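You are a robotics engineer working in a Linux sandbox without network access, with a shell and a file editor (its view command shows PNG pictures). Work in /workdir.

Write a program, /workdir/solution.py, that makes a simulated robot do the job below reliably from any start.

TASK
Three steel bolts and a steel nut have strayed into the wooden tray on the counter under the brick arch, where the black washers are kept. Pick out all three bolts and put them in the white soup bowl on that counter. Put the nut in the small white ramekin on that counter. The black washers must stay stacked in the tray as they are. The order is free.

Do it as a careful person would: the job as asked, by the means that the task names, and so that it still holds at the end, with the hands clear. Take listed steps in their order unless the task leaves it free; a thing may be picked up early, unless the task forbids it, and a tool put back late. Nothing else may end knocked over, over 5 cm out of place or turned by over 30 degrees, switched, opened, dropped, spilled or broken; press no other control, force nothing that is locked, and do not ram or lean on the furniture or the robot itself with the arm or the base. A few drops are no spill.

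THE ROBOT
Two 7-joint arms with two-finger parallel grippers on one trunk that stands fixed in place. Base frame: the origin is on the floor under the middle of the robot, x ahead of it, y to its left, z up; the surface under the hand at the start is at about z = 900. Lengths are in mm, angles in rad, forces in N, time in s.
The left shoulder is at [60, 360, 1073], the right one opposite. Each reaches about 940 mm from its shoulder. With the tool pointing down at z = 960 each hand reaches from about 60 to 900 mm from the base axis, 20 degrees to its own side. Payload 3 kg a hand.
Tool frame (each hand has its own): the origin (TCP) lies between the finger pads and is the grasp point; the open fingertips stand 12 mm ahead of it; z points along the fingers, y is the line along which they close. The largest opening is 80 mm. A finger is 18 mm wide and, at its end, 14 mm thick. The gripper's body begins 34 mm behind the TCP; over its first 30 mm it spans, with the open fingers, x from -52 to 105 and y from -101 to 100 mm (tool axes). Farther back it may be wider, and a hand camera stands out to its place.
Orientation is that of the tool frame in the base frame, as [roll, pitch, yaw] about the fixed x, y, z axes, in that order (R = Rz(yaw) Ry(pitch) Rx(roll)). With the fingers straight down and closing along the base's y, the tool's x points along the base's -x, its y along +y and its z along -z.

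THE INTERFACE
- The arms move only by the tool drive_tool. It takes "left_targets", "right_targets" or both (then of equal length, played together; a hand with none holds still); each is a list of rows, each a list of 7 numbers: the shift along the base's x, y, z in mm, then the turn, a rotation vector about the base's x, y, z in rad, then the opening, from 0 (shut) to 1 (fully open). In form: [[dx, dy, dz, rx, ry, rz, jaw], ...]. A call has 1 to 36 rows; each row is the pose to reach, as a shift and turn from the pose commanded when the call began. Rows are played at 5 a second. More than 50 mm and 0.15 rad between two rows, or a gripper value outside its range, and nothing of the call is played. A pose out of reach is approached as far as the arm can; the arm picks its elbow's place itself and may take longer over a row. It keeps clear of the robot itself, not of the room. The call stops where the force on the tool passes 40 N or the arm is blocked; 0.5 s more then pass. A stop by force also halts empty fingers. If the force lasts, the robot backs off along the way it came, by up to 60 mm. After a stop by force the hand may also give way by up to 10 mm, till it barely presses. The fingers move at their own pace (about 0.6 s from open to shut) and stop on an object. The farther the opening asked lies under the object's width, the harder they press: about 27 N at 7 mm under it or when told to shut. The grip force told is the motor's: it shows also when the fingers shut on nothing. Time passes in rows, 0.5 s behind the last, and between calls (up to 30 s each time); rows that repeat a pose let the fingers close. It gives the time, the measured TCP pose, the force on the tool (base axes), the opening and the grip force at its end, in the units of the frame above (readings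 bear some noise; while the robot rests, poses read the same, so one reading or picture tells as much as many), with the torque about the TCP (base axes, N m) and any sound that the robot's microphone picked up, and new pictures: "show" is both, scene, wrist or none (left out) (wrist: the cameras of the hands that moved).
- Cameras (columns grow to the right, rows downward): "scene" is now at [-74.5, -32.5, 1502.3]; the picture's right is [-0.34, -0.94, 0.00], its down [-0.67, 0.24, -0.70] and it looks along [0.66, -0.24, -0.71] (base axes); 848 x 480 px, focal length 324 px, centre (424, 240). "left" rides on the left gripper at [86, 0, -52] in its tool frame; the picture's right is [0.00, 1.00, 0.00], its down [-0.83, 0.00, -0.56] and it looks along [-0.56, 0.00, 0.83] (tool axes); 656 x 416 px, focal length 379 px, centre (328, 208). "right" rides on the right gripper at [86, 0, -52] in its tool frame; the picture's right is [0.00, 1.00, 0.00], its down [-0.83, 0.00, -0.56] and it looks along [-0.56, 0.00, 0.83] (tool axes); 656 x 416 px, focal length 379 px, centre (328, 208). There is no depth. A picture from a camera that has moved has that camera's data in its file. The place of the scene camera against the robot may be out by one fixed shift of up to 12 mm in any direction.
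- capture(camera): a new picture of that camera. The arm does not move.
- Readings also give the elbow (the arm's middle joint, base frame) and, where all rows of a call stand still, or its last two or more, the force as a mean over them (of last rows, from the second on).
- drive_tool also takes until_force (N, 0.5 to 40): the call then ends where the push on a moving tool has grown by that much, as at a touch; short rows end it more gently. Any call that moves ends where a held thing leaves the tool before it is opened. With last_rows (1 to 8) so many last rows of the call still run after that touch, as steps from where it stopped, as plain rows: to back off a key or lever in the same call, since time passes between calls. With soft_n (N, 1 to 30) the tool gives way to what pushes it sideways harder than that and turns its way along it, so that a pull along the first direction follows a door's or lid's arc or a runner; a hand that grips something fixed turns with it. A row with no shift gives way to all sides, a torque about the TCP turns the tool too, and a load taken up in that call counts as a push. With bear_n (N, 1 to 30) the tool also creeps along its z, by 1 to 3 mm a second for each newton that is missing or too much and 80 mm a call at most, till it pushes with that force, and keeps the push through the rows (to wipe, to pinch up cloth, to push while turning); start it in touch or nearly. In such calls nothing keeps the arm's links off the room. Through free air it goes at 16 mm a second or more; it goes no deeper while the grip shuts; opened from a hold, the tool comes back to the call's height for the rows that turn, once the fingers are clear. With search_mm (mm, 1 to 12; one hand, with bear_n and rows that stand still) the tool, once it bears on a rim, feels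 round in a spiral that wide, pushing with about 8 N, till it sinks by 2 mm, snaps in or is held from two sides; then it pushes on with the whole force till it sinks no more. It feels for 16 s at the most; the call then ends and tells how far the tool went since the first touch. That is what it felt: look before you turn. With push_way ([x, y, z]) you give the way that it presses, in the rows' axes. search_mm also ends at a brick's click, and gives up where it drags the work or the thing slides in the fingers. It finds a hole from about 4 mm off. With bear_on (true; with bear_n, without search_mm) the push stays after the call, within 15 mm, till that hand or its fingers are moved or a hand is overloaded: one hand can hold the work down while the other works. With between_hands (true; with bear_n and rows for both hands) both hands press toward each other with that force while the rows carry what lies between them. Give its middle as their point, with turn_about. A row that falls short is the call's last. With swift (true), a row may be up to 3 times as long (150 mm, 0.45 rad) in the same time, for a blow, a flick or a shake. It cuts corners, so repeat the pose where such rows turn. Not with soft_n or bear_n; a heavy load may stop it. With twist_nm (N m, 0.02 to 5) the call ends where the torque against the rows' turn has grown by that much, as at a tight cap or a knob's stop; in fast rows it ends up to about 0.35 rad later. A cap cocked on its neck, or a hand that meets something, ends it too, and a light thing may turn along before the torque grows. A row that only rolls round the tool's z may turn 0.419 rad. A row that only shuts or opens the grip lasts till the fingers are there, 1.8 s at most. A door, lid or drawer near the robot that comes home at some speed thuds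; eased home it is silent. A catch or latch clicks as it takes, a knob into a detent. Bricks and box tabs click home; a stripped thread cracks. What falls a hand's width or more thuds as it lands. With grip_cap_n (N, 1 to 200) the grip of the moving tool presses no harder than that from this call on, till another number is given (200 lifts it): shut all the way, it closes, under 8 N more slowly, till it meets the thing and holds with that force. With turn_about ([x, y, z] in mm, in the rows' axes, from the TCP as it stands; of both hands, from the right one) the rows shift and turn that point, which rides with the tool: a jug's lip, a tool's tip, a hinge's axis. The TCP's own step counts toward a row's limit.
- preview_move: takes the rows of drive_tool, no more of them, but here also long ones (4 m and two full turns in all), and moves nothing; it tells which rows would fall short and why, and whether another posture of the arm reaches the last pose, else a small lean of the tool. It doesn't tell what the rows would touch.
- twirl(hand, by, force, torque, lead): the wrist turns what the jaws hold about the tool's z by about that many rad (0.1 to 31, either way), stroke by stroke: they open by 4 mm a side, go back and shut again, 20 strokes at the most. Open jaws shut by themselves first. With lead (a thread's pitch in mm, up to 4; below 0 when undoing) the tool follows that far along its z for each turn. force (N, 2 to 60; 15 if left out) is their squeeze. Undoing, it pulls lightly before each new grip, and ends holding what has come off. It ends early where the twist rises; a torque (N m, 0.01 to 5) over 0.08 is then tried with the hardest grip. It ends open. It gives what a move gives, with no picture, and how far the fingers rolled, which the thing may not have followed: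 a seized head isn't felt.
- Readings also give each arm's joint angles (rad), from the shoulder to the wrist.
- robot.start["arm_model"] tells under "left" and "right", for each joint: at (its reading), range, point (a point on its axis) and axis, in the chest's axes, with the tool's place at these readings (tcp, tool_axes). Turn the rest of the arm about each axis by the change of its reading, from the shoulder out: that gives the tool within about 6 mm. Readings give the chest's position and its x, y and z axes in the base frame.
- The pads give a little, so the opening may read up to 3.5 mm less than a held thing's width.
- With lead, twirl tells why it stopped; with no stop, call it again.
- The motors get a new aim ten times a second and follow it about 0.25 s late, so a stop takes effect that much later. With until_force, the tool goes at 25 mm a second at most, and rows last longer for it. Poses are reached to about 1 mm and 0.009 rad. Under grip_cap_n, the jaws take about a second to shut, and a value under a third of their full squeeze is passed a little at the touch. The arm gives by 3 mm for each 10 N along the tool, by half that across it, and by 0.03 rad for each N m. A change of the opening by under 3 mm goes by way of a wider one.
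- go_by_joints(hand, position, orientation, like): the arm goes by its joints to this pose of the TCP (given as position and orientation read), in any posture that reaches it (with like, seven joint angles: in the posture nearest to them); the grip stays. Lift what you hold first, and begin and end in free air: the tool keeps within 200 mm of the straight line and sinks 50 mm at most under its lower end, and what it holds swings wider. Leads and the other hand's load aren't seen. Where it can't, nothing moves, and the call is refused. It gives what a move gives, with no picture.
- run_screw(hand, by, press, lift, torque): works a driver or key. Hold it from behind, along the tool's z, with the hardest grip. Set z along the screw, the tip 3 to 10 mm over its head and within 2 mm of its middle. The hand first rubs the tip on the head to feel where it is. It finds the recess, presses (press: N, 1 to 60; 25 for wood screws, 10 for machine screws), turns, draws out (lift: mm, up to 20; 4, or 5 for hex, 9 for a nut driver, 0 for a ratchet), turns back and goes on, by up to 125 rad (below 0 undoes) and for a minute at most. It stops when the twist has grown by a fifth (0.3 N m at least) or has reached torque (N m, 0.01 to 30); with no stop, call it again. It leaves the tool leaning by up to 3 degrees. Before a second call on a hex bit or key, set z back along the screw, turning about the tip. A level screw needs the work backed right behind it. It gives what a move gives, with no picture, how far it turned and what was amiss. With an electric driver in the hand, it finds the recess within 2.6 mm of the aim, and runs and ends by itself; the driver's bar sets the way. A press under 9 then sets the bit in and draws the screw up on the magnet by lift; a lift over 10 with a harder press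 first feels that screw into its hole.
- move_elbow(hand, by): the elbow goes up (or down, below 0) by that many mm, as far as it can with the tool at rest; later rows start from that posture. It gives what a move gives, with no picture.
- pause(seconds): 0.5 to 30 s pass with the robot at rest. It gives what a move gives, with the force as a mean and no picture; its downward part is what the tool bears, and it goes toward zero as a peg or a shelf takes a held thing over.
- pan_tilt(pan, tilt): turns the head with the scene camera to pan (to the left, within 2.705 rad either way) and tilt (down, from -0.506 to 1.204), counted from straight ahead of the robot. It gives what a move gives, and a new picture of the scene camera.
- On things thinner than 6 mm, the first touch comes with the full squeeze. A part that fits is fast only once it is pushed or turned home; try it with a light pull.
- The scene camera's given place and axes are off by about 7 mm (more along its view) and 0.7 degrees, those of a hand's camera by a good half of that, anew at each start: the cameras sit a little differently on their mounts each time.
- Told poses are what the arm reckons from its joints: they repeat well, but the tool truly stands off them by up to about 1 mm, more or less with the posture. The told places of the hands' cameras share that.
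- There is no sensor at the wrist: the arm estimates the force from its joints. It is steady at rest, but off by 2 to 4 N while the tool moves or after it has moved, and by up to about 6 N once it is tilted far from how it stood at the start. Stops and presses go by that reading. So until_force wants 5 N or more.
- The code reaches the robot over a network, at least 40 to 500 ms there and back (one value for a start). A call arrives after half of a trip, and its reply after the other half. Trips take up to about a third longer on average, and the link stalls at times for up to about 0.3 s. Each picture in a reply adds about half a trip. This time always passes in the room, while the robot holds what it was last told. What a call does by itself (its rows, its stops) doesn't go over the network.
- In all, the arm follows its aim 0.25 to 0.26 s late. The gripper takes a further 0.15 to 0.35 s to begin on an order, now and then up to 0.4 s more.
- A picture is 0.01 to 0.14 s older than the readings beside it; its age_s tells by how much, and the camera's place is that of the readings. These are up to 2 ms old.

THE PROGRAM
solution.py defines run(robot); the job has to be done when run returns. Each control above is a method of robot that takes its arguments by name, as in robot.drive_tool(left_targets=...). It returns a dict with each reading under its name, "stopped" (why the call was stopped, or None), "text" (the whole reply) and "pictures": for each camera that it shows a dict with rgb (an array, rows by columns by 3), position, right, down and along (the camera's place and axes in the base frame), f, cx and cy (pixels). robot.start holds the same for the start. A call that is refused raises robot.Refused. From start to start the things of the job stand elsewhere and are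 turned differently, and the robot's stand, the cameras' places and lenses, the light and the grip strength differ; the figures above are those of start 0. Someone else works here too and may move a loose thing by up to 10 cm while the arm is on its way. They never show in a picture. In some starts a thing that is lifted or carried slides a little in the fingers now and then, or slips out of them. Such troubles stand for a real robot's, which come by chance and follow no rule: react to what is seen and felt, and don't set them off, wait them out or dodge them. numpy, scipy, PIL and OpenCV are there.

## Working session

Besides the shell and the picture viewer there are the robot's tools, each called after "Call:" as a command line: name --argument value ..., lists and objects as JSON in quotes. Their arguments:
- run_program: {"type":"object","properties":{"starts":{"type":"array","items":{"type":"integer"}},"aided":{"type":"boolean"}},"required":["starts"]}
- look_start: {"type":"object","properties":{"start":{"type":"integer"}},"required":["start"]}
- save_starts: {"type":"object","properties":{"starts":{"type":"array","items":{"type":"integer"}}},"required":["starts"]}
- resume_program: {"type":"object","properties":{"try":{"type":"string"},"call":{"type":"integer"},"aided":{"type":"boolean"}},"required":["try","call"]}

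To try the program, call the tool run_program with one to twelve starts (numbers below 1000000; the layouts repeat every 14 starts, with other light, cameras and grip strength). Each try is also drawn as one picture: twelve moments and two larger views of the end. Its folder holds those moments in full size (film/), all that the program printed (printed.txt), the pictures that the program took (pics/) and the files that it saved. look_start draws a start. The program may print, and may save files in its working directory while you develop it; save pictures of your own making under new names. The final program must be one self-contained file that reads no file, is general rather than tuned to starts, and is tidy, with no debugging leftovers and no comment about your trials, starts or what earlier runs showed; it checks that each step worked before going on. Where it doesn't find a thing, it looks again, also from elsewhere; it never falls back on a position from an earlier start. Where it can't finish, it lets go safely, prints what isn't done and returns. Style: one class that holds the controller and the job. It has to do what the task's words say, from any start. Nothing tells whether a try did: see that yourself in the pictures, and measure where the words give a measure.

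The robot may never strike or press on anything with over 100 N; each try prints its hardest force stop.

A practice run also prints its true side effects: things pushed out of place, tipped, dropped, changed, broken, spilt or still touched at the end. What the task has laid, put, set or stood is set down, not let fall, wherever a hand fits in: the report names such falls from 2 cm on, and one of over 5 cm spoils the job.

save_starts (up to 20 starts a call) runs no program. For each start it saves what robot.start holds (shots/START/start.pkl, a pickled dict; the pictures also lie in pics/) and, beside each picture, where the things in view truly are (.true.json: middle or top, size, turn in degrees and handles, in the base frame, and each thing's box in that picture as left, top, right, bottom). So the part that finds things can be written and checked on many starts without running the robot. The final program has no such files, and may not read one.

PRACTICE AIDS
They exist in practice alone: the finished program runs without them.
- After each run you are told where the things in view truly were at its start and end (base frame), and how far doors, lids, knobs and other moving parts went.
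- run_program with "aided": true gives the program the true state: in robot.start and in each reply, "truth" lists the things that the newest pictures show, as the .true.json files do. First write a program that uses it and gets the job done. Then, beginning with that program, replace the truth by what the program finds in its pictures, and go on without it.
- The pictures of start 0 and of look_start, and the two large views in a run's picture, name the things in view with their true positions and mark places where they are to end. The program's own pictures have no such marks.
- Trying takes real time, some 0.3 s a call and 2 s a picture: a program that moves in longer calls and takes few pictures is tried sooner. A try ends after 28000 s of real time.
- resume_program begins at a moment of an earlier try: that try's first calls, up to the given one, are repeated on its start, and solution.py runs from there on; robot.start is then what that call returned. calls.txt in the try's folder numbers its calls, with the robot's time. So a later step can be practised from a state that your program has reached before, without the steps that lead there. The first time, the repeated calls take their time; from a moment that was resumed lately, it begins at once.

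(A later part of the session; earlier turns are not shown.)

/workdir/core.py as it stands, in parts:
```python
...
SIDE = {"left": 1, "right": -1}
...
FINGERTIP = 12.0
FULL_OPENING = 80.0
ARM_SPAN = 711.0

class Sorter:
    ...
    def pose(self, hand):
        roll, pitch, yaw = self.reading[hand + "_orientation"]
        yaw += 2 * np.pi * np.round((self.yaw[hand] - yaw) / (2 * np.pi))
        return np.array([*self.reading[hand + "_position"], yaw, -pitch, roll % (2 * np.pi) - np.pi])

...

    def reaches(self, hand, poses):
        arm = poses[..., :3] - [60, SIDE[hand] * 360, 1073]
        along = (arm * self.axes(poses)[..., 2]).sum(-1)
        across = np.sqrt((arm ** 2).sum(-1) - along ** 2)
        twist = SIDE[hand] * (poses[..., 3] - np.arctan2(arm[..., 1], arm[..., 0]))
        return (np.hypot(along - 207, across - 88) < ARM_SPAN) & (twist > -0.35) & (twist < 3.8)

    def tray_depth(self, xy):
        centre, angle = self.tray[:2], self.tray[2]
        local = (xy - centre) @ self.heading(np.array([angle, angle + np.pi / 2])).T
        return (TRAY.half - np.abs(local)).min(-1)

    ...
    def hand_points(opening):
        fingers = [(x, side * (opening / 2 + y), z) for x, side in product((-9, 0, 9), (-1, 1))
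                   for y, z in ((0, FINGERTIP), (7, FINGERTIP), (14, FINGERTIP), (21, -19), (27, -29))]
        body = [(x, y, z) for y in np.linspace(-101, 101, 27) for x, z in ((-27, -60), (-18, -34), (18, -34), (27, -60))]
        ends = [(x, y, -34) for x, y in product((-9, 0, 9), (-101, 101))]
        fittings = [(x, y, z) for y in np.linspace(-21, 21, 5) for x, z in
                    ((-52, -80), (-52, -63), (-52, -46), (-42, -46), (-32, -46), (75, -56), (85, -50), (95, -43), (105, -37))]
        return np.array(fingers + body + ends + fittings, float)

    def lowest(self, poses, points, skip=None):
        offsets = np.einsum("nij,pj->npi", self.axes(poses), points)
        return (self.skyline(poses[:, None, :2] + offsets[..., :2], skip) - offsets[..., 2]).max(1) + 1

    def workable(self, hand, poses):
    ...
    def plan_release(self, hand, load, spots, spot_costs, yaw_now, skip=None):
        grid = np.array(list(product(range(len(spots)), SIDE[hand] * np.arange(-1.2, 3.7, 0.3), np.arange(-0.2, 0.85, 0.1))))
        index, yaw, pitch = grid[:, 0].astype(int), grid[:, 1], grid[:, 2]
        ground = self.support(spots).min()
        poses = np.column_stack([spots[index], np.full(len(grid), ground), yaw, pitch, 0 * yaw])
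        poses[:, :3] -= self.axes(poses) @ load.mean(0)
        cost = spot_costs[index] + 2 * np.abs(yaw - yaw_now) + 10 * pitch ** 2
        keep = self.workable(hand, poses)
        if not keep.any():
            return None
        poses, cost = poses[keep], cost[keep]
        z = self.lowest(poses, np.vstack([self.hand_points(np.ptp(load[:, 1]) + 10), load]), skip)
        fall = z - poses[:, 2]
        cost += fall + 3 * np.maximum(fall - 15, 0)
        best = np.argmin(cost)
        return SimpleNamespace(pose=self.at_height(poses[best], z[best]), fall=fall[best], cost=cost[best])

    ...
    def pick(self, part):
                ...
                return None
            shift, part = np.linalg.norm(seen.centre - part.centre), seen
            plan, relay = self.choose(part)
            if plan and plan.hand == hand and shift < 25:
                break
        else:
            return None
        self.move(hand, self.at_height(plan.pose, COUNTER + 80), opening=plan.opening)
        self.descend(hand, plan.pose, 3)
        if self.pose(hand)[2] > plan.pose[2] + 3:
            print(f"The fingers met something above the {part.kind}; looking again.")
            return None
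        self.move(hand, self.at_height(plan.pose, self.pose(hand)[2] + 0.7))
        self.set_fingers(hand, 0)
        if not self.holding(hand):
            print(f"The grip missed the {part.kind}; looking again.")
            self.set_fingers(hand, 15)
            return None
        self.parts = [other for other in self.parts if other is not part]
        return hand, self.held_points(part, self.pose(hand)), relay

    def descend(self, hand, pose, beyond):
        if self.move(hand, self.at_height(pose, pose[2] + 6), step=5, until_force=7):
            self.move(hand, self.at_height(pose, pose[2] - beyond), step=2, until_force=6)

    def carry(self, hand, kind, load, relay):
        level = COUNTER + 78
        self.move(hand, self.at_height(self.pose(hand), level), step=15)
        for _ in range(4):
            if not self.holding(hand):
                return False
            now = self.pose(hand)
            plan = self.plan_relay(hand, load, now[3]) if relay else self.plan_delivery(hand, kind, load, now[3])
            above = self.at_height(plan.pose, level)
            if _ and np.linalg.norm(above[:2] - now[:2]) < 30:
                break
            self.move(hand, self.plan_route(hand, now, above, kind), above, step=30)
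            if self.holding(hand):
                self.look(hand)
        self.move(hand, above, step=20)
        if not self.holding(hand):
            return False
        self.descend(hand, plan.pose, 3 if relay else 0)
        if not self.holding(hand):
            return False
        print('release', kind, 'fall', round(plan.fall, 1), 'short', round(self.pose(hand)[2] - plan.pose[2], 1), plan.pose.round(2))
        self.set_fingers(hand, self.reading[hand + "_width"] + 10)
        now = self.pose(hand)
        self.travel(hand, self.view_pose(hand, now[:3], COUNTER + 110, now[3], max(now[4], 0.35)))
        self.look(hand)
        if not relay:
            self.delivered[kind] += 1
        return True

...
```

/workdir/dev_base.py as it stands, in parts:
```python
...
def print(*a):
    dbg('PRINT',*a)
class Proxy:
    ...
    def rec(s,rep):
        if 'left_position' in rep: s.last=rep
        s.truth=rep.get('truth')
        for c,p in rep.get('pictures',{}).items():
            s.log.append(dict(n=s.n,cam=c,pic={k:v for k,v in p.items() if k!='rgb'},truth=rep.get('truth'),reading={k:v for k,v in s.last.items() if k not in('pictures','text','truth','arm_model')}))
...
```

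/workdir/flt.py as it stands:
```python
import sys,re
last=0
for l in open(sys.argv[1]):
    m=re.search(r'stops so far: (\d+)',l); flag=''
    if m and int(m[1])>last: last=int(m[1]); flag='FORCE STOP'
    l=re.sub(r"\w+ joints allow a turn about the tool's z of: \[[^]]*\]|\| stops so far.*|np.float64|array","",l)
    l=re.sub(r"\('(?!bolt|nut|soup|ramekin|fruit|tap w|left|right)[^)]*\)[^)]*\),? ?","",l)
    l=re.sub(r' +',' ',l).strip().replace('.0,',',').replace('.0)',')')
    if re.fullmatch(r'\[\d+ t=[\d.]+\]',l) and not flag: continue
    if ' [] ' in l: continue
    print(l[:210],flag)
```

Call:
run_program --starts '[0]' --aided true

```text
start 0: the program ran to its end; ended at 67 s after 44 calls; force stops 0; side effects: none; picture: runs/005_start0/film.png
truly, at the start (base frame, mm): bolt middle [782.0, 155.0, 912.0], turned 180.0 degrees; soup bowl middle [782.0, -218.0, 924.0], turned 160.0 degrees; bolt middle [702.0, 35.0, 912.0], turned 180.0 degrees; bolt middle [782.0, 35.0, 912.0], turned 180.0 degrees; nut middle [702.0, 155.0, 911.0], turned -180.0 degrees; ramekin middle [786.0, -386.0, 925.0], turned 95.0 degrees; tap washer middle [742.0, 95.0, 909.0], turned -180.0 degrees; tap washer middle [742.0, 95.0, 915.0], turned 180.0 degrees; tap washer middle [742.0, 95.0, 921.0], turned 180.0 degrees; batter jug middle [659.0, 402.0, 955.0], turned 150.0 degrees; fruit tray middle [742.0, 95.0, 917.0], turned -180.0 degrees
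truly, at the end (base frame, mm): bolt middle [782.0, 156.0, 912.0], turned -180.0 degrees; soup bowl middle [782.0, -218.0, 924.0], turned 160.0 degrees; bolt middle [702.0, 36.0, 912.0], turned 180.0 degrees; bolt middle [782.0, 36.0, 912.0], turned -180.0 degrees; nut middle [702.0, 156.0, 911.0], turned 180.0 degrees; ramekin middle [786.0, -386.0, 925.0], turned 95.0 degrees; tap washer middle [742.0, 96.0, 909.0], turned 180.0 degrees; tap washer middle [742.0, 96.0, 915.0], turned 180.0 degrees; tap washer middle [742.0, 96.0, 921.0], turned 180.0 degrees; fruit tray middle [742.0, 96.0, 917.0], turned -180.0 degrees; wafer iron switch middle [860.0, 332.0, 927.0], turned to -11.0 degrees (shut -11.0, open 11.0); batter jug middle [659.0, 402.0, 955.0], turned 150.0 degrees; wafer iron lid middle [986.0, 320.0, 977.0], turned to -0.0 degrees (shut 0.0, open 92.0); wafer iron middle [990.0, 320.0, 930.0], turned -90.0 degrees; floury clay dish middle [1010.0, -40.0, 912.0], turned -180.0 degrees; wafer iron cord middle [1117.0, 202.0, 921.0]
truly, parts that move: wafer iron switch turns from -11 (shut) to 11 (open) degrees: -11 at the start, -11 to -11 on the way, -11 at the end; wafer iron lid turns from 0 (shut) to 92 (open) degrees: -0 at the start, -0 to -0 on the way, -0 at the end
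```

```bash
cd /workdir && cut -c1-200 runs/005_start0/debug.txt | awk 'NR>2 && (NR%6==0 || NR%6==1 || NR%6==2 || NR%6==4)'
```

```text
pitch 0 rise 0.7
   [6 t=12.0] l 6 [742.1, 187.5, 918.5] [-3.14, 0.002, -0.004] [1.0, -0.1, 1.0] 19.9 0.0 stopped in row 6 (left hand): TOUCH
   [7 t=13.1] l 2 [742.1, 187.5, 918.5] [-3.14, 0.002, -0.004] [0.8, -0.2, 1.1] 19.9 0.1 
   [8 t=14.7] l 3 [742.3, 187.4, 919.7] [-3.14, 0.002, -0.004] [1.1, -0.6, 0.8] 0.0 21.4 
pitch 0 rise 1.2
   [11 t=18.9] l 6 [741.6, 187.2, 918.5] [-3.141, 0.0, -0.004] [-0.2, 1.7, 3.9] 19.9 0.0 
   [12 t=20.0] l 2 [741.6, 187.2, 918.5] [-3.141, 0.002, -0.004] [0.8, 1.5, 3.3] 19.9 0.0 
   [13 t=21.5] l 3 [741.6, 187.1, 918.5] [-3.141, 0.0, -0.004] [0.9, 0.1, 4.1] 0.0 21.1 
pitch 0 rise 1.8
   [16 t=26.2] l 6 [742.5, 187.8, 918.4] [-3.141, 0.0, -0.003] [-0.6, -0.1, 4.4] 19.9 0.2 
   [17 t=27.2] l 2 [742.0, 187.8, 918.7] [-3.14, 0.0, -0.003] [1.4, -0.7, 3.4] 19.9 0.0 
   [18 t=28.9] l 3 [742.2, 188.3, 918.7] [3.141, 0.0, 0.005] [1.4, -0.4, 3.8] 0.0 20.8 
pitch 0 rise 2.5
   [21 t=33.6] l 6 [742.4, 188.3, 918.6] [3.141, -0.002, 0.005] [-0.4, 0.0, 4.2] 19.9 0.0 
   [22 t=34.7] l 2 [742.3, 188.2, 918.6] [3.141, -0.002, 0.005] [1.2, -0.8, 0.8] 19.9 0.1 
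   [23 t=36.4] l 3 [742.3, 188.2, 918.6] [3.141, -0.002, 0.005] [1.6, -1.0, 0.3] 0.0 20.8 
pitch 0.2 rise 0.7
   [26 t=40.8] l 6 [741.6, 187.6, 920.1] [3.141, -0.2, -0.002] [1.3, 1.0, 4.3] 19.9 0.1 
   [27 t=41.9] l 2 [741.6, 187.6, 920.1] [3.141, -0.199, -0.002] [1.0, 1.1, 5.4] 19.9 0.0 
   [28 t=43.5] l 3 [741.6, 187.1, 920.0] [3.141, -0.2, -0.002] [1.2, -1.2, 5.0] 0.0 20.8 
pitch 0.2 rise 1.2
   [31 t=48.5] l 6 [741.7, 187.8, 920.2] [-3.141, -0.201, -0.002] [1.6, -0.2, 0.9] 19.9 0.1 stopped in row 6 (left hand): TOUCH
   [32 t=49.6] l 2 [741.8, 187.8, 921.2] [-3.141, -0.201, -0.002] [2.6, 0.4, 0.6] 19.9 0.0 
   [33 t=51.2] l 3 [741.8, 187.8, 921.2] [-3.141, -0.201, -0.002] [2.5, 0.5, 0.5] 0.0 21.1 
pitch 0.2 rise 1.8
   [36 t=55.5] l 6 [741.9, 188.2, 920.3] [3.142, -0.202, 0.007] [3.9, -2.2, 2.9] 19.9 0.0 
   [37 t=56.5] l 2 [741.9, 188.2, 920.3] [3.142, -0.201, 0.007] [2.4, -1.1, 1.8] 19.9 0.1 
   [38 t=58.2] l 3 [741.8, 188.0, 920.3] [3.142, -0.201, 0.007] [2.3, -1.3, 2.5] 0.0 21.1 
pitch 0.2 rise 2.5
   [41 t=62.4] l 6 [742.4, 187.8, 920.2] [3.141, -0.201, -0.003] [-0.3, 0.8, 3.8] 19.9 0.1 
   [42 t=63.5] l 2 [742.3, 187.8, 920.3] [3.141, -0.199, -0.003] [0.9, 0.6, 0.6] 19.9 0.0 
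   [43 t=65.2] l 3 [742.4, 187.8, 920.3] [3.141, -0.199, -0.003] [0.8, 0.5, 0.3] 0.0 21.0 
```

```bash
cd /workdir && python3 - <<'E'
import re
s=open('core.py').read()
a=s.index("    def reaches("); b=s.index("    def tray_depth")
s=s[:a]+'''    def posture(self, hand, poses):
        """The arm's stretch, the wrist's bend and the hand's twist at these poses, with the elbow up."""
        axes = self.axes(poses)
        arm = poses[..., :3] - 207 * axes[..., 2] - [60, SIDE[hand] * 360, 1073]
        across = arm - (arm * axes[..., 2]).sum(-1, keepdims=True) * axes[..., 2]
        x, y, z = (arm - 88 * across / np.linalg.norm(across, axis=-1, keepdims=True)).T
        stretch, bearing = np.sqrt(x * x + y * y + z * z), np.arctan2(y, x)
        fold = np.arccos(np.clip((stretch ** 2 + FOREARM ** 2 - UPPER_ARM ** 2) / (2 * stretch * FOREARM), -1, 1))
        slope = np.arcsin(z / stretch) - fold - 0.21
        forearm = np.stack([np.cos(slope) * np.cos(bearing), np.cos(slope) * np.sin(bearing), np.sin(slope)], -1)
        x, y, z = np.einsum("...i,...ij->j...", forearm, axes)
        plain = poses[..., 3] - bearing
        return stretch, np.arccos(z), SIDE[hand] * (plain + (np.arctan2(y, x) - plain + np.pi) % (2 * np.pi) - np.pi)

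    def reaches(self, hand, poses):
        stretch, bend, twist = self.posture(hand, poses)
        return (stretch < UPPER_ARM + FOREARM - 8) & (bend > 0.3) & (twist > -0.3) & (twist < 3.9)

'''+s[b:]
s=s.replace("ARM_SPAN = 711.0","UPPER_ARM, FOREARM = 326.6, 392.8")
s=s.replace("(14, FINGERTIP), (21, -19), (27, -29))]","(14, FINGERTIP), (17, -7), (20, -11), (23, -16), (26, -20))]")
s=s.replace("self.descend(hand, plan.pose, 3)","self.descend(hand, plan.pose, 12)").replace("self.pose(hand)[2] + 0.7","self.pose(hand)[2] + 1.6").replace("3 if relay else 0","0")
s=s.replace("np.ptp(load[:, 1]) + 10","np.ptp(load[:, 1]) + 6").replace('_width"] + 10','_width"] + 7').replace(".max(1) + 1\n",".max(1) + 2\n")
open('core.py','w').write(s)
E
cat core.py dev_base.py dev_aided.py > solution.py
python3 - <<'E'
import pickle,numpy as np,core
from types import SimpleNamespace as N
S=core.Sorter(N(start={}))
out=[]
for st in (1,9,3):
    for e in pickle.load(open(f'runs/004_start{st}/log.pkl','rb'))[3:]:
        h=e['cam']
        if h=='scene': continue
        S.reading=e['reading']; q=e['reading'][h+'_joint angles']; S.yaw[h]=core.SIDE[h]*(q[6]+np.pi)
        p=S.pose(h); r=S.posture(h,p)
        out.append([r[0],r[1],q[5],r[2],q[6]+np.pi,q[2],q[4]])
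o=np.array(out); np.set_printoptions(suppress=True,precision=2)
print(np.percentile(abs(o[:,1]-o[:,2]),[50,90,100]),np.percentile(abs(o[:,3]-o[:,4]),[50,90,100]))
print(o[np.argsort(-abs(o[:,3]-o[:,4]))[:10]])
E
```

```text
[0.01 0.1  0.42] [0.05 0.27 1.73]
[[417.36   0.24   0.11   1.73  -0.01   2.     0.63]
 [373.76   0.29   0.17   1.58   0.05   1.54   0.62]
 [569.35   0.89   0.99   1.21   0.69   2.     0.59]
 [608.06   0.87   0.95   0.64   0.24   2.25   0.55]
 [653.5    0.59   0.68  -0.17   0.2    0.66  -0.62]
 [646.15   0.76   0.92   0.19   0.51   0.81  -0.79]
 [304.8    0.33  -0.09   3.12   2.8   -0.49  -2.85]
 [608.58   0.89   1.08   0.85   1.15   0.9   -0.81]
 [664.69   0.62   0.74  -0.22  -0.5    2.53   0.74]
 [696.43   0.69   0.76  -0.15   0.11   0.59  -0.6 ]]
```

Call:
run_program --starts '[2,4,5,6,7,8]' --aided true

```text
start 2: the program ran to its end; ended at 227 s after 120 calls; force stops 0; side effects: none; picture: runs/006_start2/film.png
truly, at the start (base frame, mm): bolt middle [782.0, 255.0, 912.0], turned 180.0 degrees; soup bowl middle [789.0, -87.0, 924.0], turned -104.0 degrees; bolt middle [702.0, 135.0, 912.0], turned 180.0 degrees; bolt middle [782.0, 135.0, 912.0], turned 180.0 degrees; nut middle [702.0, 255.0, 911.0], turned 180.0 degrees; ramekin middle [730.0, -296.0, 925.0], turned 91.0 degrees; tap washer middle [742.0, 195.0, 909.0], turned 180.0 degrees; tap washer middle [742.0, 195.0, 915.0], turned 180.0 degrees; tap washer middle [742.0, 195.0, 921.0], turned 180.0 degrees; fruit tray middle [742.0, 195.0, 917.0], turned 180.0 degrees; batter jug middle [659.0, 502.0, 955.0], turned 150.0 degrees
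truly, at the end (base frame, mm): bolt middle [782.0, -84.0, 911.0], turned 180.0 degrees; soup bowl middle [789.0, -87.0, 924.0], turned -104.0 degrees; bolt middle [789.0, -98.0, 911.0], turned 180.0 degrees; bolt middle [790.0, -68.0, 911.0], turned -178.0 degrees; ramekin middle [730.0, -296.0, 925.0], turned 91.0 degrees; tap washer middle [742.0, 195.0, 921.0], turned 180.0 degrees; batter jug middle [659.0, 502.0, 955.0], turned 150.0 degrees; fruit tray middle [742.0, 195.0, 917.0], turned 180.0 degrees
truly, parts that move: wafer iron switch turns from -11 (shut) to 11 (open) degrees: -11 at the start, -11 to -11 on the way, -11 at the end; blender dial turns from 0 (shut) to 100 (open) degrees: 0 at the start, 0 to 0 on the way, 0 at the end; wafer iron lid turns from 0 (shut) to 92 (open) degrees: -0 at the start, -0 to -0 on the way, -0 at the end

start 4: the program ran to its end; ended at 203 s after 106 calls; force stops 0; side effects: none; picture: runs/006_start4/film.png
truly, at the start (base frame, mm): bolt middle [832.0, 155.0, 912.0], turned 180.0 degrees; soup bowl middle [642.0, -182.0, 924.0], turned -89.0 degrees; bolt middle [752.0, 35.0, 912.0], turned 180.0 degrees; bolt middle [832.0, 35.0, 912.0], turned 180.0 degrees; nut middle [752.0, 155.0, 911.0], turned 180.0 degrees; ramekin middle [847.0, -207.0, 925.0], turned 12.0 degrees; tap washer middle [792.0, 95.0, 909.0], turned 180.0 degrees; tap washer middle [792.0, 95.0, 915.0], turned 180.0 degrees; tap washer middle [792.0, 95.0, 921.0], turned 180.0 degrees; batter jug middle [709.0, 402.0, 955.0], turned 150.0 degrees; fruit tray middle [792.0, 95.0, 917.0], turned 180.0 degrees; wafer iron switch middle [910.0, 332.0, 927.0], turned to -11.0 degrees (shut -11.0, open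 11.0)
truly, at the end (base frame, mm): bolt middle [629.0, -182.0, 919.0], turned -137.0 degrees; soup bowl middle [642.0, -182.0, 924.0], turned -89.0 degrees; bolt middle [642.0, -174.0, 911.0], turned 180.0 degrees; bolt middle [639.0, -192.0, 911.0], turned -179.0 degrees; ramekin middle [847.0, -207.0, 925.0], turned 12.0 degrees; tap washer middle [792.0, 95.0, 921.0], turned 180.0 degrees; batter jug middle [709.0, 402.0, 955.0], turned 150.0 degrees
truly, parts that move: wafer iron switch turns from -11 (shut) to 11 (open) degrees: -11 at the start, -11 to -11 on the way, -11 at the end; wafer iron lid turns from 0 (shut) to 92 (open) degrees: -0 at the start, -0 to -0 on the way, -0 at the end; blender dial turns from 0 (shut) to 100 (open) degrees: 0 at the start, 0 to 0 on the way, 0 at the end

start 5: the program ran to its end; ended at 232 s after 118 calls; force stops 0; side effects: none; picture: runs/006_start5/film.png
truly, at the start (base frame, mm): bolt middle [732.0, 155.0, 912.0], turned 180.0 degrees; soup bowl middle [566.0, -395.0, 924.0], turned 110.0 degrees; bolt middle [652.0, 35.0, 912.0], turned 180.0 degrees; bolt middle [732.0, 35.0, 912.0], turned 180.0 degrees; nut middle [652.0, 155.0, 911.0], turned 180.0 degrees; ramekin middle [802.0, -291.0, 925.0], turned -122.0 degrees; tap washer middle [692.0, 95.0, 909.0], turned 180.0 degrees; tap washer middle [692.0, 95.0, 915.0], turned 180.0 degrees; tap washer middle [692.0, 95.0, 921.0], turned 180.0 degrees; batter jug middle [609.0, 402.0, 955.0], turned 150.0 degrees; fruit tray middle [692.0, 95.0, 917.0], turned 180.0 degrees; wafer iron switch middle [810.0, 332.0, 927.0], turned to -11.0 degrees (shut -11.0, open 11.0)
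truly, at the end (base frame, mm): bolt middle [556.0, -399.0, 920.0], turned 101.0 degrees; soup bowl middle [566.0, -395.0, 924.0], turned 110.0 degrees; bolt middle [564.0, -387.0, 911.0], turned -178.0 degrees; bolt middle [560.0, -407.0, 911.0], turned 162.0 degrees; nut middle [802.0, -292.0, 909.0], turned 175.0 degrees; ramekin middle [802.0, -291.0, 925.0], turned -122.0 degrees; tap washer middle [692.0, 95.0, 921.0], turned 180.0 degrees; batter jug middle [609.0, 402.0, 955.0], turned 150.0 degrees; wafer iron switch middle [810.0, 332.0, 927.0], turned to -11.0 degrees (shut -11.0, open 11.0)
truly, parts that move: wafer iron switch turns from -11 (shut) to 11 (open) degrees: -11 at the start, -11 to -11 on the way, -11 at the end; blender dial turns from 0 (shut) to 100 (open) degrees: 0 at the start, 0 to 0 on the way, 0 at the end; wafer iron lid turns from 0 (shut) to 92 (open) degrees: -0 at the start, -0 to -0 on the way, -0 at the end

start 6: the program ran to its end; ended at 229 s after 125 calls; force stops 0; side effects: none; picture: runs/006_start6/film.png
truly, at the start (base frame, mm): bolt middle [782.0, 205.0, 912.0], turned 180.0 degrees; soup bowl middle [835.0, -199.0, 924.0], turned 89.0 degrees; bolt middle [702.0, 85.0, 912.0], turned 180.0 degrees; bolt middle [782.0, 85.0, 912.0], turned 180.0 degrees; nut middle [702.0, 205.0, 911.0], turned 180.0 degrees; ramekin middle [780.0, -382.0, 925.0], turned 88.0 degrees; tap washer middle [742.0, 145.0, 909.0], turned 180.0 degrees; tap washer middle [742.0, 145.0, 915.0], turned 180.0 degrees; tap washer middle [742.0, 145.0, 921.0], turned 180.0 degrees; fruit tray middle [742.0, 145.0, 917.0], turned 180.0 degrees; batter jug middle [659.0, 452.0, 955.0], turned 150.0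 degrees; wafer iron switch middle [860.0, 382.0, 927.0], turned to -11.0 degrees (shut -11.0, open 11.0)
truly, at the end (base frame, mm): bolt middle [823.0, -203.0, 919.0], turned 94.0 degrees; soup bowl middle [835.0, -199.0, 924.0], turned 89.0 degrees; bolt middle [834.0, -189.0, 911.0], turned 180.0 degrees; bolt middle [829.0, -209.0, 911.0], turned 173.0 degrees; ramekin middle [780.0, -382.0, 925.0], turned 88.0 degrees; tap washer middle [742.0, 145.0, 921.0], turned 180.0 degrees; batter jug middle [659.0, 452.0, 955.0], turned 150.0 degrees; fruit tray middle [742.0, 145.0, 917.0], turned 180.0 degrees
truly, parts that move: wafer iron switch turns from -11 (shut) to 11 (open) degrees: -11 at the start, -11 to -11 on the way, -11 at the end; wafer iron lid turns from 0 (shut) to 92 (open) degrees: -0 at the start, -0 to -0 on the way, -0 at the end; blender dial turns from 0 (shut) to 100 (open) degrees: 0 at the start, 0 to 0 on the way, 0 at the end; air fryer heat knob turns from 0 (shut) to 150 (open) degrees: 0 at the start, 0 to 0 on the way, 0 at the end

start 7: the program ran to its end; ended at 213 s after 106 calls; force stops 0; side effects: none; picture: runs/006_start7/film.png
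truly, at the start (base frame, mm): bolt middle [732.0, 155.0, 912.0], turned 180.0 degrees; soup bowl middle [705.0, -191.0, 924.0], turned 73.0 degrees; bolt middle [652.0, 35.0, 912.0], turned 180.0 degrees; bolt middle [732.0, 35.0, 912.0], turned 180.0 degrees; nut middle [652.0, 155.0, 911.0], turned 180.0 degrees; ramekin middle [695.0, -399.0, 925.0], turned 17.0 degrees; tap washer middle [692.0, 95.0, 909.0], turned 180.0 degrees; tap washer middle [692.0, 95.0, 915.0], turned 180.0 degrees; tap washer middle [692.0, 95.0, 921.0], turned 180.0 degrees; fruit tray middle [692.0, 95.0, 917.0], turned 180.0 degrees; batter jug middle [609.0, 402.0, 955.0], turned 150.0 degrees; wafer iron switch middle [810.0, 332.0, 927.0], turned to -11.0 degrees (shut -11.0, open 11.0)
truly, at the end (base frame, mm): bolt middle [704.0, -193.0, 920.0], turned 90.0 degrees; soup bowl middle [705.0, -191.0, 924.0], turned 73.0 degrees; bolt middle [703.0, -181.0, 911.0], turned 180.0 degrees; bolt middle [699.0, -205.0, 911.0], turned 161.0 degrees; nut middle [692.0, -404.0, 909.0], turned 174.0 degrees; ramekin middle [695.0, -399.0, 925.0], turned 17.0 degrees; tap washer middle [692.0, 95.0, 921.0], turned 180.0 degrees; batter jug middle [609.0, 402.0, 955.0], turned 150.0 degrees; wafer iron switch middle [810.0, 332.0, 927.0], turned to -11.0 degrees (shut -11.0, open 11.0)
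truly, parts that move: wafer iron switch turns from -11 (shut) to 11 (open) degrees: -11 at the start, -11 to -11 on the way, -11 at the end; blender dial turns from 0 (shut) to 100 (open) degrees: 0 at the start, 0 to 0 on the way, 0 at the end; wafer iron lid turns from 0 (shut) to 92 (open) degrees: -0 at the start, -0 to -0 on the way, -0 at the end

start 8: the program ran to its end; ended at 283 s after 119 calls; force stops 0; side effects: none; picture: runs/006_start8/film.png
truly, at the start (base frame, mm): bolt middle [732.0, 205.0, 912.0], turned 180.0 degrees; soup bowl middle [657.0, -87.0, 924.0], turned -4.0 degrees; bolt middle [652.0, 85.0, 912.0], turned 180.0 degrees; bolt middle [732.0, 85.0, 912.0], turned 180.0 degrees; nut middle [652.0, 205.0, 911.0], turned 180.0 degrees; ramekin middle [601.0, -291.0, 925.0], turned -64.0 degrees; tap washer middle [692.0, 145.0, 909.0], turned 180.0 degrees; tap washer middle [692.0, 145.0, 915.0], turned 180.0 degrees; tap washer middle [692.0, 145.0, 921.0], turned 180.0 degrees; batter jug middle [609.0, 452.0, 955.0], turned 150.0 degrees; fruit tray middle [692.0, 145.0, 917.0], turned 180.0 degrees; wafer iron switch middle [810.0, 382.0, 927.0], turned to -11.0 degrees (shut -11.0, open 11.0)
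truly, at the end (base frame, mm): bolt middle [647.0, -85.0, 913.0], turned -171.0 degrees; soup bowl middle [657.0, -87.0, 924.0], turned -4.0 degrees; bolt middle [656.0, -97.0, 911.0], turned -179.0 degrees; bolt middle [649.0, -68.0, 911.0], turned -157.0 degrees; nut middle [601.0, -291.0, 909.0], turned -167.0 degrees; ramekin middle [601.0, -291.0, 925.0], turned -64.0 degrees; tap washer middle [692.0, 145.0, 921.0], turned 180.0 degrees; batter jug middle [609.0, 452.0, 955.0], turned 150.0 degrees; wafer iron switch middle [810.0, 382.0, 927.0], turned to -11.0 degrees (shut -11.0, open 11.0); fruit tray middle [692.0, 145.0, 917.0], turned 180.0 degrees; blender dial middle [870.0, -493.0, 987.0], turned to 0.0 degrees (shut 0.0, open 100.0)
truly, parts that move: wafer iron switch turns from -11 (shut) to 11 (open) degrees: -11 at the start, -11 to -11 on the way, -11 at the end; blender dial turns from 0 (shut) to 100 (open) degrees: 0 at the start, 0 to 0 on the way, 0 at the end; wafer iron lid turns from 0 (shut) to 92 (open) degrees: -0 at the start, -0 to -0 on the way, -0 at the end
```

```bash
cd /workdir; for s in 2 4 5 6 7 8; do echo == $s; grep -E "PRINT|sound|reach|left the|leaves" runs/006_start$s/debug.txt | cut -c1-200 | sed 's/\[.*//' | tr '\n' ';'; echo; done; grep -h "TRUTH.*held" runs/006_start*/debug.txt | grep -o "('[a-z]*', ([0-9, -]*), [-0-9]*, [0-9]*)" | awk '{print $1,$4,$6}' | tr '\n' ' '; grep choose runs/006_start8/debug.txt | cut -c1-150 | awk 'NR%2'
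```

```text
== 2
PRINT release bolt fall 2.6 short -0.7 ;PRINT The grip missed the bolt; looking again.;PRINT release bolt fall 10.8 short 0.6 ;PRINT release nut fall 2.1 short 0.0 ;PRINT release nut fall 22.0 short 0.4 ;PRINT release bolt fall 14.5 short 0.2 ;
== 4
PRINT release bolt fall 2.6 short 0.1 ;PRINT release bolt fall 13.1 short -0.2 ;PRINT release nut fall 2.1 short 0.1 ;PRINT release nut fall 24.0 short 0.6 ;PRINT release bolt fall 14.1 short 0.1 ;   ;
== 5
   ;PRINT The bolt slipped out; looking for it.;PRINT release bolt fall 2.8 short -0.2 ;PRINT release bolt fall 12.6 short -0.1 ;PRINT release nut fall 2.1 short 0.5 ;PRINT release nut fall 21.5 short -0.1 ;PRINT release bolt fall 14.0 short -0.2 ;
== 6
PRINT release bolt fall 2.6 short -0.4 ;PRINT release bolt fall 13.3 short -0.0 ;PRINT release nut fall 2.1 short 0.0 ;PRINT release nut fall 23.6 short 0.2 ;PRINT release bolt fall 2.1 short 0.0 ;PRINT release bolt fall 14.0 short -0.1 ;
== 7
PRINT release bolt fall 2.7 short 0.3 ;PRINT release bolt fall 12.8 short -0.0 ;PRINT release nut fall 2.0 short -0.1 ;PRINT release nut fall 24.7 short 0.4 ;PRINT release bolt fall 14.0 short 0.5 ;
== 8
PRINT release bolt fall 2.6 short 0.4 ;PRINT The grip missed the bolt; looking again.;PRINT release bolt fall 12.7 short 0.1 ;PRINT release nut fall 2.0 short -0.4 ;   ;   ;PRINT release nut fall 23.5 short -0.0 ;PRINT release bolt fall 14.0 short -0.2 ;
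('bolt', 968), 4) ('bolt', 969), 6) ('nut', 969), 0) ('nut', 969), 1) ('bolt', 969), 7) ('bolt', 970), 4) ('bolt', 970), 2) ('nut', 970), 0) ('nut', 969), 1) ('bolt', 969), 9) ('bolt', 972), 67) ('bolt', 971), 3) ('nut', 969), 0) ('nut', 965), 0) ('bolt', 969), 4) ('bolt', 970), 4) ('bolt', 971), 8) ('nut', 969), 0) ('nut', 969), 6) ('bolt', 970), 5) ('bolt', 970), 4) ('bolt', 971), 4) ('bolt', 971), 7) ('nut', 970), 0) ('nut', 964), 0) ('bolt', 968), 7) ('bolt', 969), 4) ('bolt', 970), 8) ('nut', 969), 0) ('nut', 970), 1) ('bolt', 969), 6) choose bolt [652.  85. 912.] ('left', ([656.,  85., 920.,   0.,   0.,   0.]), 36, (3.0)) False 3.9
choose bolt [732.  85. 912.] ('left', ([736.,  85., 920.,   0.,   0.,   0.]), 36, (3.0)) False 3.2
choose bolt [732.  85. 912.] ('left', ([736.,  85., 920.,   0.,   0.,   0.]), 36, (3.0)) False 3.6
choose bolt [645. 104. 912.] ('right', ([648.98, 104.35, 920.  ,   0.09,   0.  ,   0.  ]), 36, (3.2)) False 3.8
choose nut [652. 205. 911.] ('left', ([652.  , 205.  , 920.  ,   0.52,   0.  ,   0.  ]), 47, (7.0)) True 2.4
choose nut [524. 211. 905.] ('right', ([524.  , 211.  , 914.  ,  -0.44,   0.  ,   0.  ]), 47, (6.9)) False 3.5
choose bolt [732. 205. 912.] ('left', ([736., 205., 920.,   0.,   0.,   0.]), 36, (3.0)) False 3.0
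```

```bash
cd /workdir && grep -B9 -A4 "missed" runs/006_start2/debug.txt | cut -c1-200; echo;  grep -B6 -A4 "missed" runs/006_start8/debug.txt | cut -c1-200 | grep -E "TRUTH|choose"; echo; grep -B5 -A4 "slipped" runs/006_start5/debug.txt | cut -c1-250; echo; grep -B5 -A8 ", 67)" runs/006_start5/debug.txt | cut -c1-200; grep -E "reach|sound" runs/006_start[48]/debug.txt | cut -c1-330; for s in 9 3; do python3 flt.py runs/004_start$s/printed.txt | grep -B1 -A2 "missed"; done
```

```text
choose bolt [782. 135. 912.] ('left', ([786., 135., 920.,   0.,   0.,   0.]), 36, (3.0)) False 1.5
   [36 t=63.7] r 13 [519.3, -359.8, 1230.2] [3.141, -0.401, 0.005] [2.0, 0.6, -0.3] 15.6 0.1 
   [37 t=66.8] l 12 [756.9, 134.0, 989.6] [-3.139, -0.202, 0.001] [-0.4, -0.2, -0.6] 35.6 0.2 
choose bolt [782. 135. 912.] ('left', ([786., 135., 920.,   0.,   0.,   0.]), 36, (3.0)) False 1.5
   [39 t=69.7] l 3 [786.1, 135.5, 980.3] [3.14, -0.002, 0.002] [1.1, 1.3, -1.8] 35.6 0.0 
   [40 t=72.8] l 12 [786.4, 135.3, 925.9] [3.14, 0.003, -0.004] [0.7, 0.5, -1.8] 35.6 0.0 
   [41 t=74.8] l 10 [786.1, 135.2, 918.0] [3.141, 0.003, -0.004] [0.5, -0.2, -0.9] 35.6 0.1 stopped in row 7 (left hand): TOUCH
   [42 t=75.8] l 2 [785.8, 134.5, 919.8] [3.14, -0.002, 0.003] [-0.2, 1.0, -0.1] 35.6 0.2 
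   [43 t=77.5] l 3 [785.8, 134.8, 919.6] [3.14, -0.002, 0.003] [0.0, 0.1, -0.5] 0.0 20.5 
PRINT The grip missed the bolt; looking again.
   [44 t=79.0] l 3 [785.8, 134.9, 919.6] [3.14, -0.002, 0.003] [-0.2, 0.4, -0.7] 15.2 0.1 
choose bolt [782. 135. 912.] ('left', ([786., 135., 920.,   0.,   0.,   0.]), 36, (3.0)) False 1.4
   [45 t=81.8] l 4 [785.6, 135.1, 1005.1] [3.14, -0.002, 0.003] [-0.4, 0.9, -1.3] 15.2 0.0 
   [46 t=83.2] l 4 [757.0, 134.8, 989.3] [-3.138, -0.199, 0.003] [0.7, 0.2, -0.5] 36.0 0.2 

choose bolt [732.  85. 912.] ('left', ([736.,  85., 920.,   0.,   0.,   0.]), 36, (3.0)) False 3.7
choose bolt [732.  85. 912.] ('left', ([736.,  85., 920.,   0.,   0.,   0.]), 36, (3.0)) False 3.6

   [22 t=40.7] r 12 [655.8, 35.5, 927.0] [3.14, 0.0, 0.005] [1.1, -0.2, 0.9] 35.9 0.0 
   [23 t=42.9] r 11 [656.2, 35.6, 918.3] [3.14, 0.0, -0.005] [1.5, 0.4, 2.2] 35.9 0.0 stopped in row 8 (right hand): TOUCH
   [24 t=43.9] r 2 [655.2, 35.0, 919.6] [-3.138, -0.002, 0.003] [1.3, 0.9, 0.7] 35.9 0.1 
   [25 t=45.8] r 3 [655.4, 34.5, 919.9] [-3.138, -0.002, 0.003] [1.2, 0.2, 1.3] 8.6 38.2 
   [26 t=47.8] r 5 [655.6, 34.0, 978.3] [-3.138, -0.002, 0.003] [0.9, -1.6, 0.8] 0.0 29.8 stopped in row 5 (right hand): the held thing left the tool
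PRINT The bolt slipped out; looking for it.
   [27 t=48.9] r 2 [655.3, 33.7, 1004.5] [-3.138, -0.002, 0.003] [0.8, 0.2, 0.9] 0.0 30.1 
   [28 t=50.8] r 6 [611.4, 34.4, 1070.4] [3.141, -0.499, 0.0] [0.6, -0.9, 1.3] 80.0 0.0 
TRUTH [29] right  [('bolt', (652, 32, 912), -178, 60)]
choose bolt [652.  32. 912.] ('right', ([656.  ,  32.14, 920.  ,   0.03,   0.  ,   0.  ]), 36, (3.1)) False 2.7

   [34 t=64.7] r 11 [655.7, 32.1, 918.4] [-3.14, -0.002, 0.035] [0.0, 0.6, 1.2] 36.5 0.3 stopped in row 8 (right hand): TOUCH
   [35 t=65.8] r 2 [656.0, 31.9, 919.7] [3.138, 0.009, 0.035] [0.0, -0.2, 0.1] 36.5 0.0 
   [36 t=67.4] r 3 [656.0, 31.8, 919.4] [3.138, 0.009, 0.035] [0.1, -0.1, 0.0] 8.6 37.9 
   [37 t=69.1] r 5 [656.2, 32.1, 978.2] [3.138, 0.009, 0.035] [1.4, 0.6, 1.1] 8.6 38.2 
   [38 t=73.5] r 17 [569.9, -385.3, 978.1] [-3.14, -0.002, 0.0] [0.8, 1.0, 0.9] 8.6 38.1 
TRUTH [39] right held [('bolt', (565, -386, 972), 180, 67)]
   [40 t=75.3] r 2 [570.0, -385.0, 978.1] [-3.14, -0.002, -0.002] [0.6, 1.3, 0.9] 8.6 38.2 
   [41 t=78.3] r 12 [569.7, -385.6, 927.6] [-3.14, -0.002, -0.002] [1.1, -0.1, 1.0] 8.6 37.9 
   [42 t=80.0] r 5 [569.9, -385.8, 921.1] [3.135, 0.002, -0.002] [1.8, -0.7, 1.9] 8.6 38.2 
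PRINT release bolt fall 2.8 short -0.2 [ 569.87 -385.39  921.28   -0.      0.     -0.  ]
   [43 t=81.8] r 3 [569.9, -385.9, 921.1] [3.135, 0.002, -0.002] [1.7, -0.6, 2.1] 15.6 0.0 
   [44 t=83.3] r 4 [570.0, -385.2, 1005.0] [3.135, 0.002, -0.002] [1.0, -1.0, 1.5] 15.6 0.0 
   [45 t=84.9] r 5 [536.1, -386.5, 1010.3] [-3.14, -0.349, -0.002] [1.4, 0.3, 1.4] 15.6 0.0 
TRUTH [46] right  [('bolt', (564, -387, 911), -178, 60)]
runs/006_start4/debug.txt:   [104 t=198.5] l 4 [610.9, -197.1, 1009.2] [-3.138, -0.293, 0.6] [-1.9, -1.3, 2.0] 15.2 0.0 left hand out of reach, approached as far as the arm can: row 2 (row 2: the arm would meet the other arm; short by 8.0 mm and 0.052 rad)
runs/006_start8/debug.txt:   [84 t=200.2] r 18 [503.6, 207.8, 1009.6] [3.142, -0.208, -0.429] [-0.2, -1.8, -1.5] 46.5 0.1 right hand out of reach, approached as far as the arm can: row 16 (row 16: the arm would meet the other arm; short by 13.0 mm and 0.017 rad)
runs/006_start8/debug.txt:   [86 t=205.6] r 3 [503.5, 207.7, 1009.9] [-3.14, -0.208, -0.429] [-0.5, -1.5, -1.8] 46.5 0.1 right hand out of reach, approached as far as the arm can: row 1 (row 1: the arm would meet the other arm; short by 18.0 mm and 0.105 rad)
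choose bolt [832. 135. 912.] ('left', ([835.3 , 135. , 919.84, 0. , 0.1 , 0. ]), 36, (1.7)) True 0.4 
The grip missed the bolt; looking again. 
choose bolt [832. 135. 912.] ('left', ([835.3 , 135. , 919.84, 0. , 0.1 , 0. ]), 36, (1.7)) True 0.5 
[47 t=77.7] left [('bolt', (739, 132, 912), 179, 4)] [807.3 135.8 990.4 0. 0.2 0. ] 36.0 
choose bolt [782. 85. 912.] ('left', ([785.3 , 85. , 919.84, 0. , 0.1 , 0. ]), 36, (1.7)) False 2.7 
The grip missed the bolt; looking again. 
choose bolt [782. 85. 912.] ('left', ([785.3 , 85. , 919.84, 0. , 0.1 , 0. ]), 36, (1.7)) False 3.4 
[46 t=84.7] left [('bolt', (687, 113, 912), -179, 4)] [756.6 84.9 989.6 0. 0.2 0. ] 36.1 
```

```bash
cd /workdir && cat > data.py <<'E'
import pickle,glob,cv2,numpy as np,os
np.set_printoptions(suppress=True,precision=2,linewidth=200)
def load(run):
    L=pickle.load(open(run+'/log.pkl','rb'))
    for e in L:
        f=f"{run}/pics/{e['n']:03d}_{e['cam']}.png"; e['file']=f
        e['pic']['rgb']=cv2.imread(f)[:,:,::-1].copy() if os.path.exists(f) else None
    return [e for e in L if e['cam']!='scene' and e['pic']['rgb'] is not None]
def things(e,name): return [t for t in e['truth'] if t['name']==name]
E
cat > cal.py <<'E'
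from data import *
import time
from itertools import combinations
from scipy.optimize import least_squares
from scipy.spatial.transform import Rotation
from types import SimpleNamespace as N
def view(pic,m):
    A=np.column_stack([pic['right'],pic['down'],pic['along']])
    return N(rgb=pic['rgb'],origin=pic['position']+A@m[:3],axes=A@Rotation.from_rotvec(m[3:]/500).as_matrix(),f=pic['f'],middle=np.array([pic['cx'],pic['cy']])-.5)
def onto(v,px,z):
    r=np.concatenate([(px-v.middle)/v.f,np.ones(px.shape[:-1]+(1,))],-1)@v.axes.T
    return v.origin[:2]+r[...,:2]*((z-v.origin[2])/r[...,2:])
def calibrate(pics,freez=True):
    sift=cv2.SIFT_create(1500,contrastThreshold=0.02); F=[]
    for h,p in pics:
        k,d=sift.detectAndCompute(cv2.cvtColor(p['rgb'],cv2.COLOR_RGB2GRAY),None)
        F.append((cv2.KeyPoint_convert(k).astype(float),d))
    def spots(x): return np.vstack([onto(view(p,x[:6] if h=='left' else x[6:12]),f[0],900+x[12]*freez) for (h,p),f in zip(pics,F)])
    first=np.cumsum([0]+[len(f[0]) for f in F])
    M=np.array([(first[i]+m.queryIdx,first[j]+m.trainIdx) for i,j in combinations(range(len(F)),2) for m in cv2.BFMatcher(crossCheck=True).match(F[i][1],F[j][1])])
    x=np.zeros(13)
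    for lim in (25,2):
        s=spots(x); M=M[np.linalg.norm(s[M[:,0]]-s[M[:,1]],axis=1)<lim]
        def res(x):
            s=spots(x); return np.r_[(s[M[:,0]]-s[M[:,1]]).ravel(),.3*x]
        r=least_squares(res,x,loss='soft_l1',f_scale=.5); x=r.x
    return x,len(M),r.fun.std()
if __name__=='__main__':
  for run in sorted(glob.glob('runs/00[46]_*')):
    L=load(run); t=time.time()
    x,n,sd=calibrate([(e['cam'],e['pic']) for e in L[:10]]); t=time.time()-t
    print(run,len(L),x,n,round(sd,2),round(t,1))
    x,n,sd=calibrate([(e['cam'],e['pic']) for e in L[:10]],False); pickle.dump(x,open(run.replace('runs/','dbg/')+'.cal','wb'))
    print(run,'  ',x,n,round(sd,2))
E
python3 cal.py
```

```text
runs/004_start1 6 [-2.09 -1.   -2.56  1.09 -1.39  3.71  2.27  0.69 10.37  4.11 -4.4   2.13  0.33] 460 0.48 2.1
runs/004_start1    [-2.09 -1.03 -2.18  1.09 -1.39  3.71  2.27  0.65 10.74  4.11 -4.39  2.13  0.  ] 460 0.48
runs/004_start3 7 [ 0.48  0.97  2.11  1.6  -0.82 -4.06 -0.49  1.24  0.77 -3.31  2.43  1.71 -0.71] 845 0.34 2.3
runs/004_start3    [ 0.47  1.2   1.23  1.64 -0.79 -4.23 -0.76  2.68 -1.31 -2.77  1.94  0.71  0.  ] 843 0.31
runs/004_start9 7 [ 1.31 -3.39  2.98  0.78 -0.65  0.88 -4.67 -3.17 -3.84 -1.34 -2.66  0.46 -0.64] 798 0.37 2.9
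runs/004_start9    [ 1.27 -3.12  2.49  0.71 -0.61  0.87 -4.5  -2.9  -4.15 -1.45 -2.68  0.48  0.  ] 797 0.36
runs/006_start2 6 [ -0.02  -1.55 -11.56   0.63  -0.35   1.72   0.68   2.33   7.98  -1.     1.12   0.12  -0.12] 596 0.4 2.7
runs/006_start2    [ -0.02  -1.49 -11.66   0.63  -0.35   1.72   0.68   2.39   7.87  -1.     1.12   0.12   0.  ] 596 0.4
runs/006_start4 5 [-0.06 -3.61 -0.57 -0.16 -3.03 -2.26 -0.61 -2.37  1.44 -0.95 -1.8  -2.46  0.78] 645 0.28 2.0
runs/006_start4    [ 0.02 -3.93  0.14 -0.16 -3.03 -2.27 -0.54 -2.59  2.07 -0.9  -1.83 -2.53  0.  ] 645 0.28
runs/006_start5 5 [-2.26 -4.52 -1.16  0.96 -1.47 -1.64  2.28  1.7   3.32  0.93 -2.36 -0.78  0.71] 565 0.42 1.7
runs/006_start5    [-2.26 -5.06 -0.67  0.96 -1.48 -1.64  2.28  1.17  3.8   0.94 -2.36 -0.78  0.  ] 565 0.42
runs/006_start6 7 [ 7.6   5.45  1.67  0.09  1.03  0.38  5.39  4.47  3.23 -0.14 -1.21 -1.54  0.98] 467 0.39 2.7
runs/006_start6    [ 7.61  4.97  2.53  0.1   1.03  0.38  5.39  4.    4.08 -0.14 -1.21 -1.55  0.  ] 467 0.39
runs/006_start7 5 [-0.92  0.12  4.09 -3.76 -1.35  1.    0.91 -0.35 -1.94 -0.74 -1.65  0.09  0.36] 370 0.41 2.0
runs/006_start7    [-0.92  0.06  4.48 -3.76 -1.35  1.    0.91 -0.4  -1.55 -0.73 -1.65  0.09  0.  ] 370 0.41
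runs/006_start8 5 [ 1.89  2.03  0.89 -0.07  1.77 -5.32  3.69  5.32  4.79 -1.95 -0.1  -1.21  0.38] 779 0.33 1.9
runs/006_start8    [ 1.88  1.82  1.21 -0.07  1.77 -5.33  3.67  5.12  5.11 -1.95 -0.1  -1.22  0.  ] 779 0.33
```

```bash
cd /workdir && ls runs/006_start2/pics/*.png | xargs -n1 basename | tr '\n' ' '; python3 -c "
import pickle
print([(e['n'],e['cam'][0]) for e in pickle.load(open('runs/006_start2/log.pkl','rb'))])"; ls runs/006_start2; du -sh runs; df -h . | tail -1
```

```text
000_left.png 000_right.png 000_scene.png 003_left.png 006_left.png 008_left.png 011_left.png 012_right.png 014_right.png 017_right.png 019_right.png 020_scene.png 024_right.png 034_right.png 043_right.png 047_left.png 058_left.png 062_right.png 073_right.png 081_right.png 085_left.png 095_left.png 103_left.png 107_right.png 117_right.png 125_right.png 128_left.png 137_left.png 145_left.png [(0, 's'), (0, 'r'), (0, 'l'), (3, 'l'), (5, 'l'), (7, 'l'), (9, 'l'), (10, 'r'), (12, 'r'), (14, 'r'), (16, 'r'), (17, 's'), (20, 'r'), (28, 'r'), (35, 'r'), (38, 'l'), (47, 'l'), (50, 'r'), (58, 'r'), (65, 'r'), (68, 'l'), (76, 'l'), (83, 'l'), (86, 'r'), (94, 'r'), (101, 'r'), (104, 'l'), (112, 'l'), (119, 'l')]
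calls.txt
debug.txt
film
film.png
log.pkl
pics
printed.txt
solution.py
204M	runs
/dev/vda        252G  1.7G   80G   3% /
```

```bash
cd /workdir && cat > data.py <<'E'
import pickle,glob,cv2,numpy as np,os
np.set_printoptions(suppress=True,precision=2,linewidth=200)
def load(run):
    L=[e for e in pickle.load(open(run+'/log.pkl','rb')) if e['cam']!='scene']
    for c in ('left','right'):
        fs=sorted(glob.glob(f"{run}/pics/*_{c}.png")); es=[e for e in L if e['cam']==c]
        assert len(fs)==len(es),(run,len(fs),len(es))
        for e,f in zip(es,fs): e['file']=f; e['pic']['rgb']=cv2.imread(f)[:,:,::-1].copy()
    return L
def things(e,name): return [t for t in e['truth'] if t['name']==name]
E
sed -i "/t=time.time()-t/d; /round(t,1))/d" cal.py; python3 cal.py
```

```text
runs/004_start1    [ 1.26 -1.76 -4.16  0.43 -1.42  2.66  1.46  2.71  7.1   4.81 -3.94  0.99  0.  ] 11701 0.57
runs/004_start3    [ 0.96  1.42  1.29  1.22 -1.51 -0.18 -1.54  0.96 -5.37 -1.49  0.77  3.29  0.  ] 10870 0.55
runs/004_start9    [ 0.89 -2.01  5.22  1.55 -0.31  1.12 -1.58 -1.6  -1.56 -0.34 -2.96  1.    0.  ] 12164 0.5
runs/006_start2    [ -0.21  -1.2  -11.87   0.89  -0.56   2.46  -0.7    2.67   7.14  -0.44   1.88   0.34   0.  ] 11387 0.38
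runs/006_start4    [ 0.89  0.43  2.27 -0.28 -3.05 -0.64 -1.15 -0.53  4.8  -0.63 -0.73 -0.    0.  ] 9789 0.47
runs/006_start5    [-3.89 -4.37 -0.01  2.06 -1.59 -1.64  0.89  1.58  4.73  1.38 -2.35 -1.24  0.  ] 11439 0.46
runs/006_start6    [ 2.28 -0.25 -0.95  0.81  0.84 -1.88  0.5  -0.73  1.53 -1.3  -2.05 -3.24  0.  ] 11391 0.62
runs/006_start7    [-0.55  0.16  3.93 -3.65 -0.17  1.01  1.6   0.3  -0.85 -0.61 -1.04 -0.11  0.  ] 10017 0.39
runs/006_start8    [ 0.49 -1.59 -0.78 -1.04  2.28 -3.06  2.88  1.5   2.84 -1.09 -0.07  0.    0.  ] 9743 0.51
```

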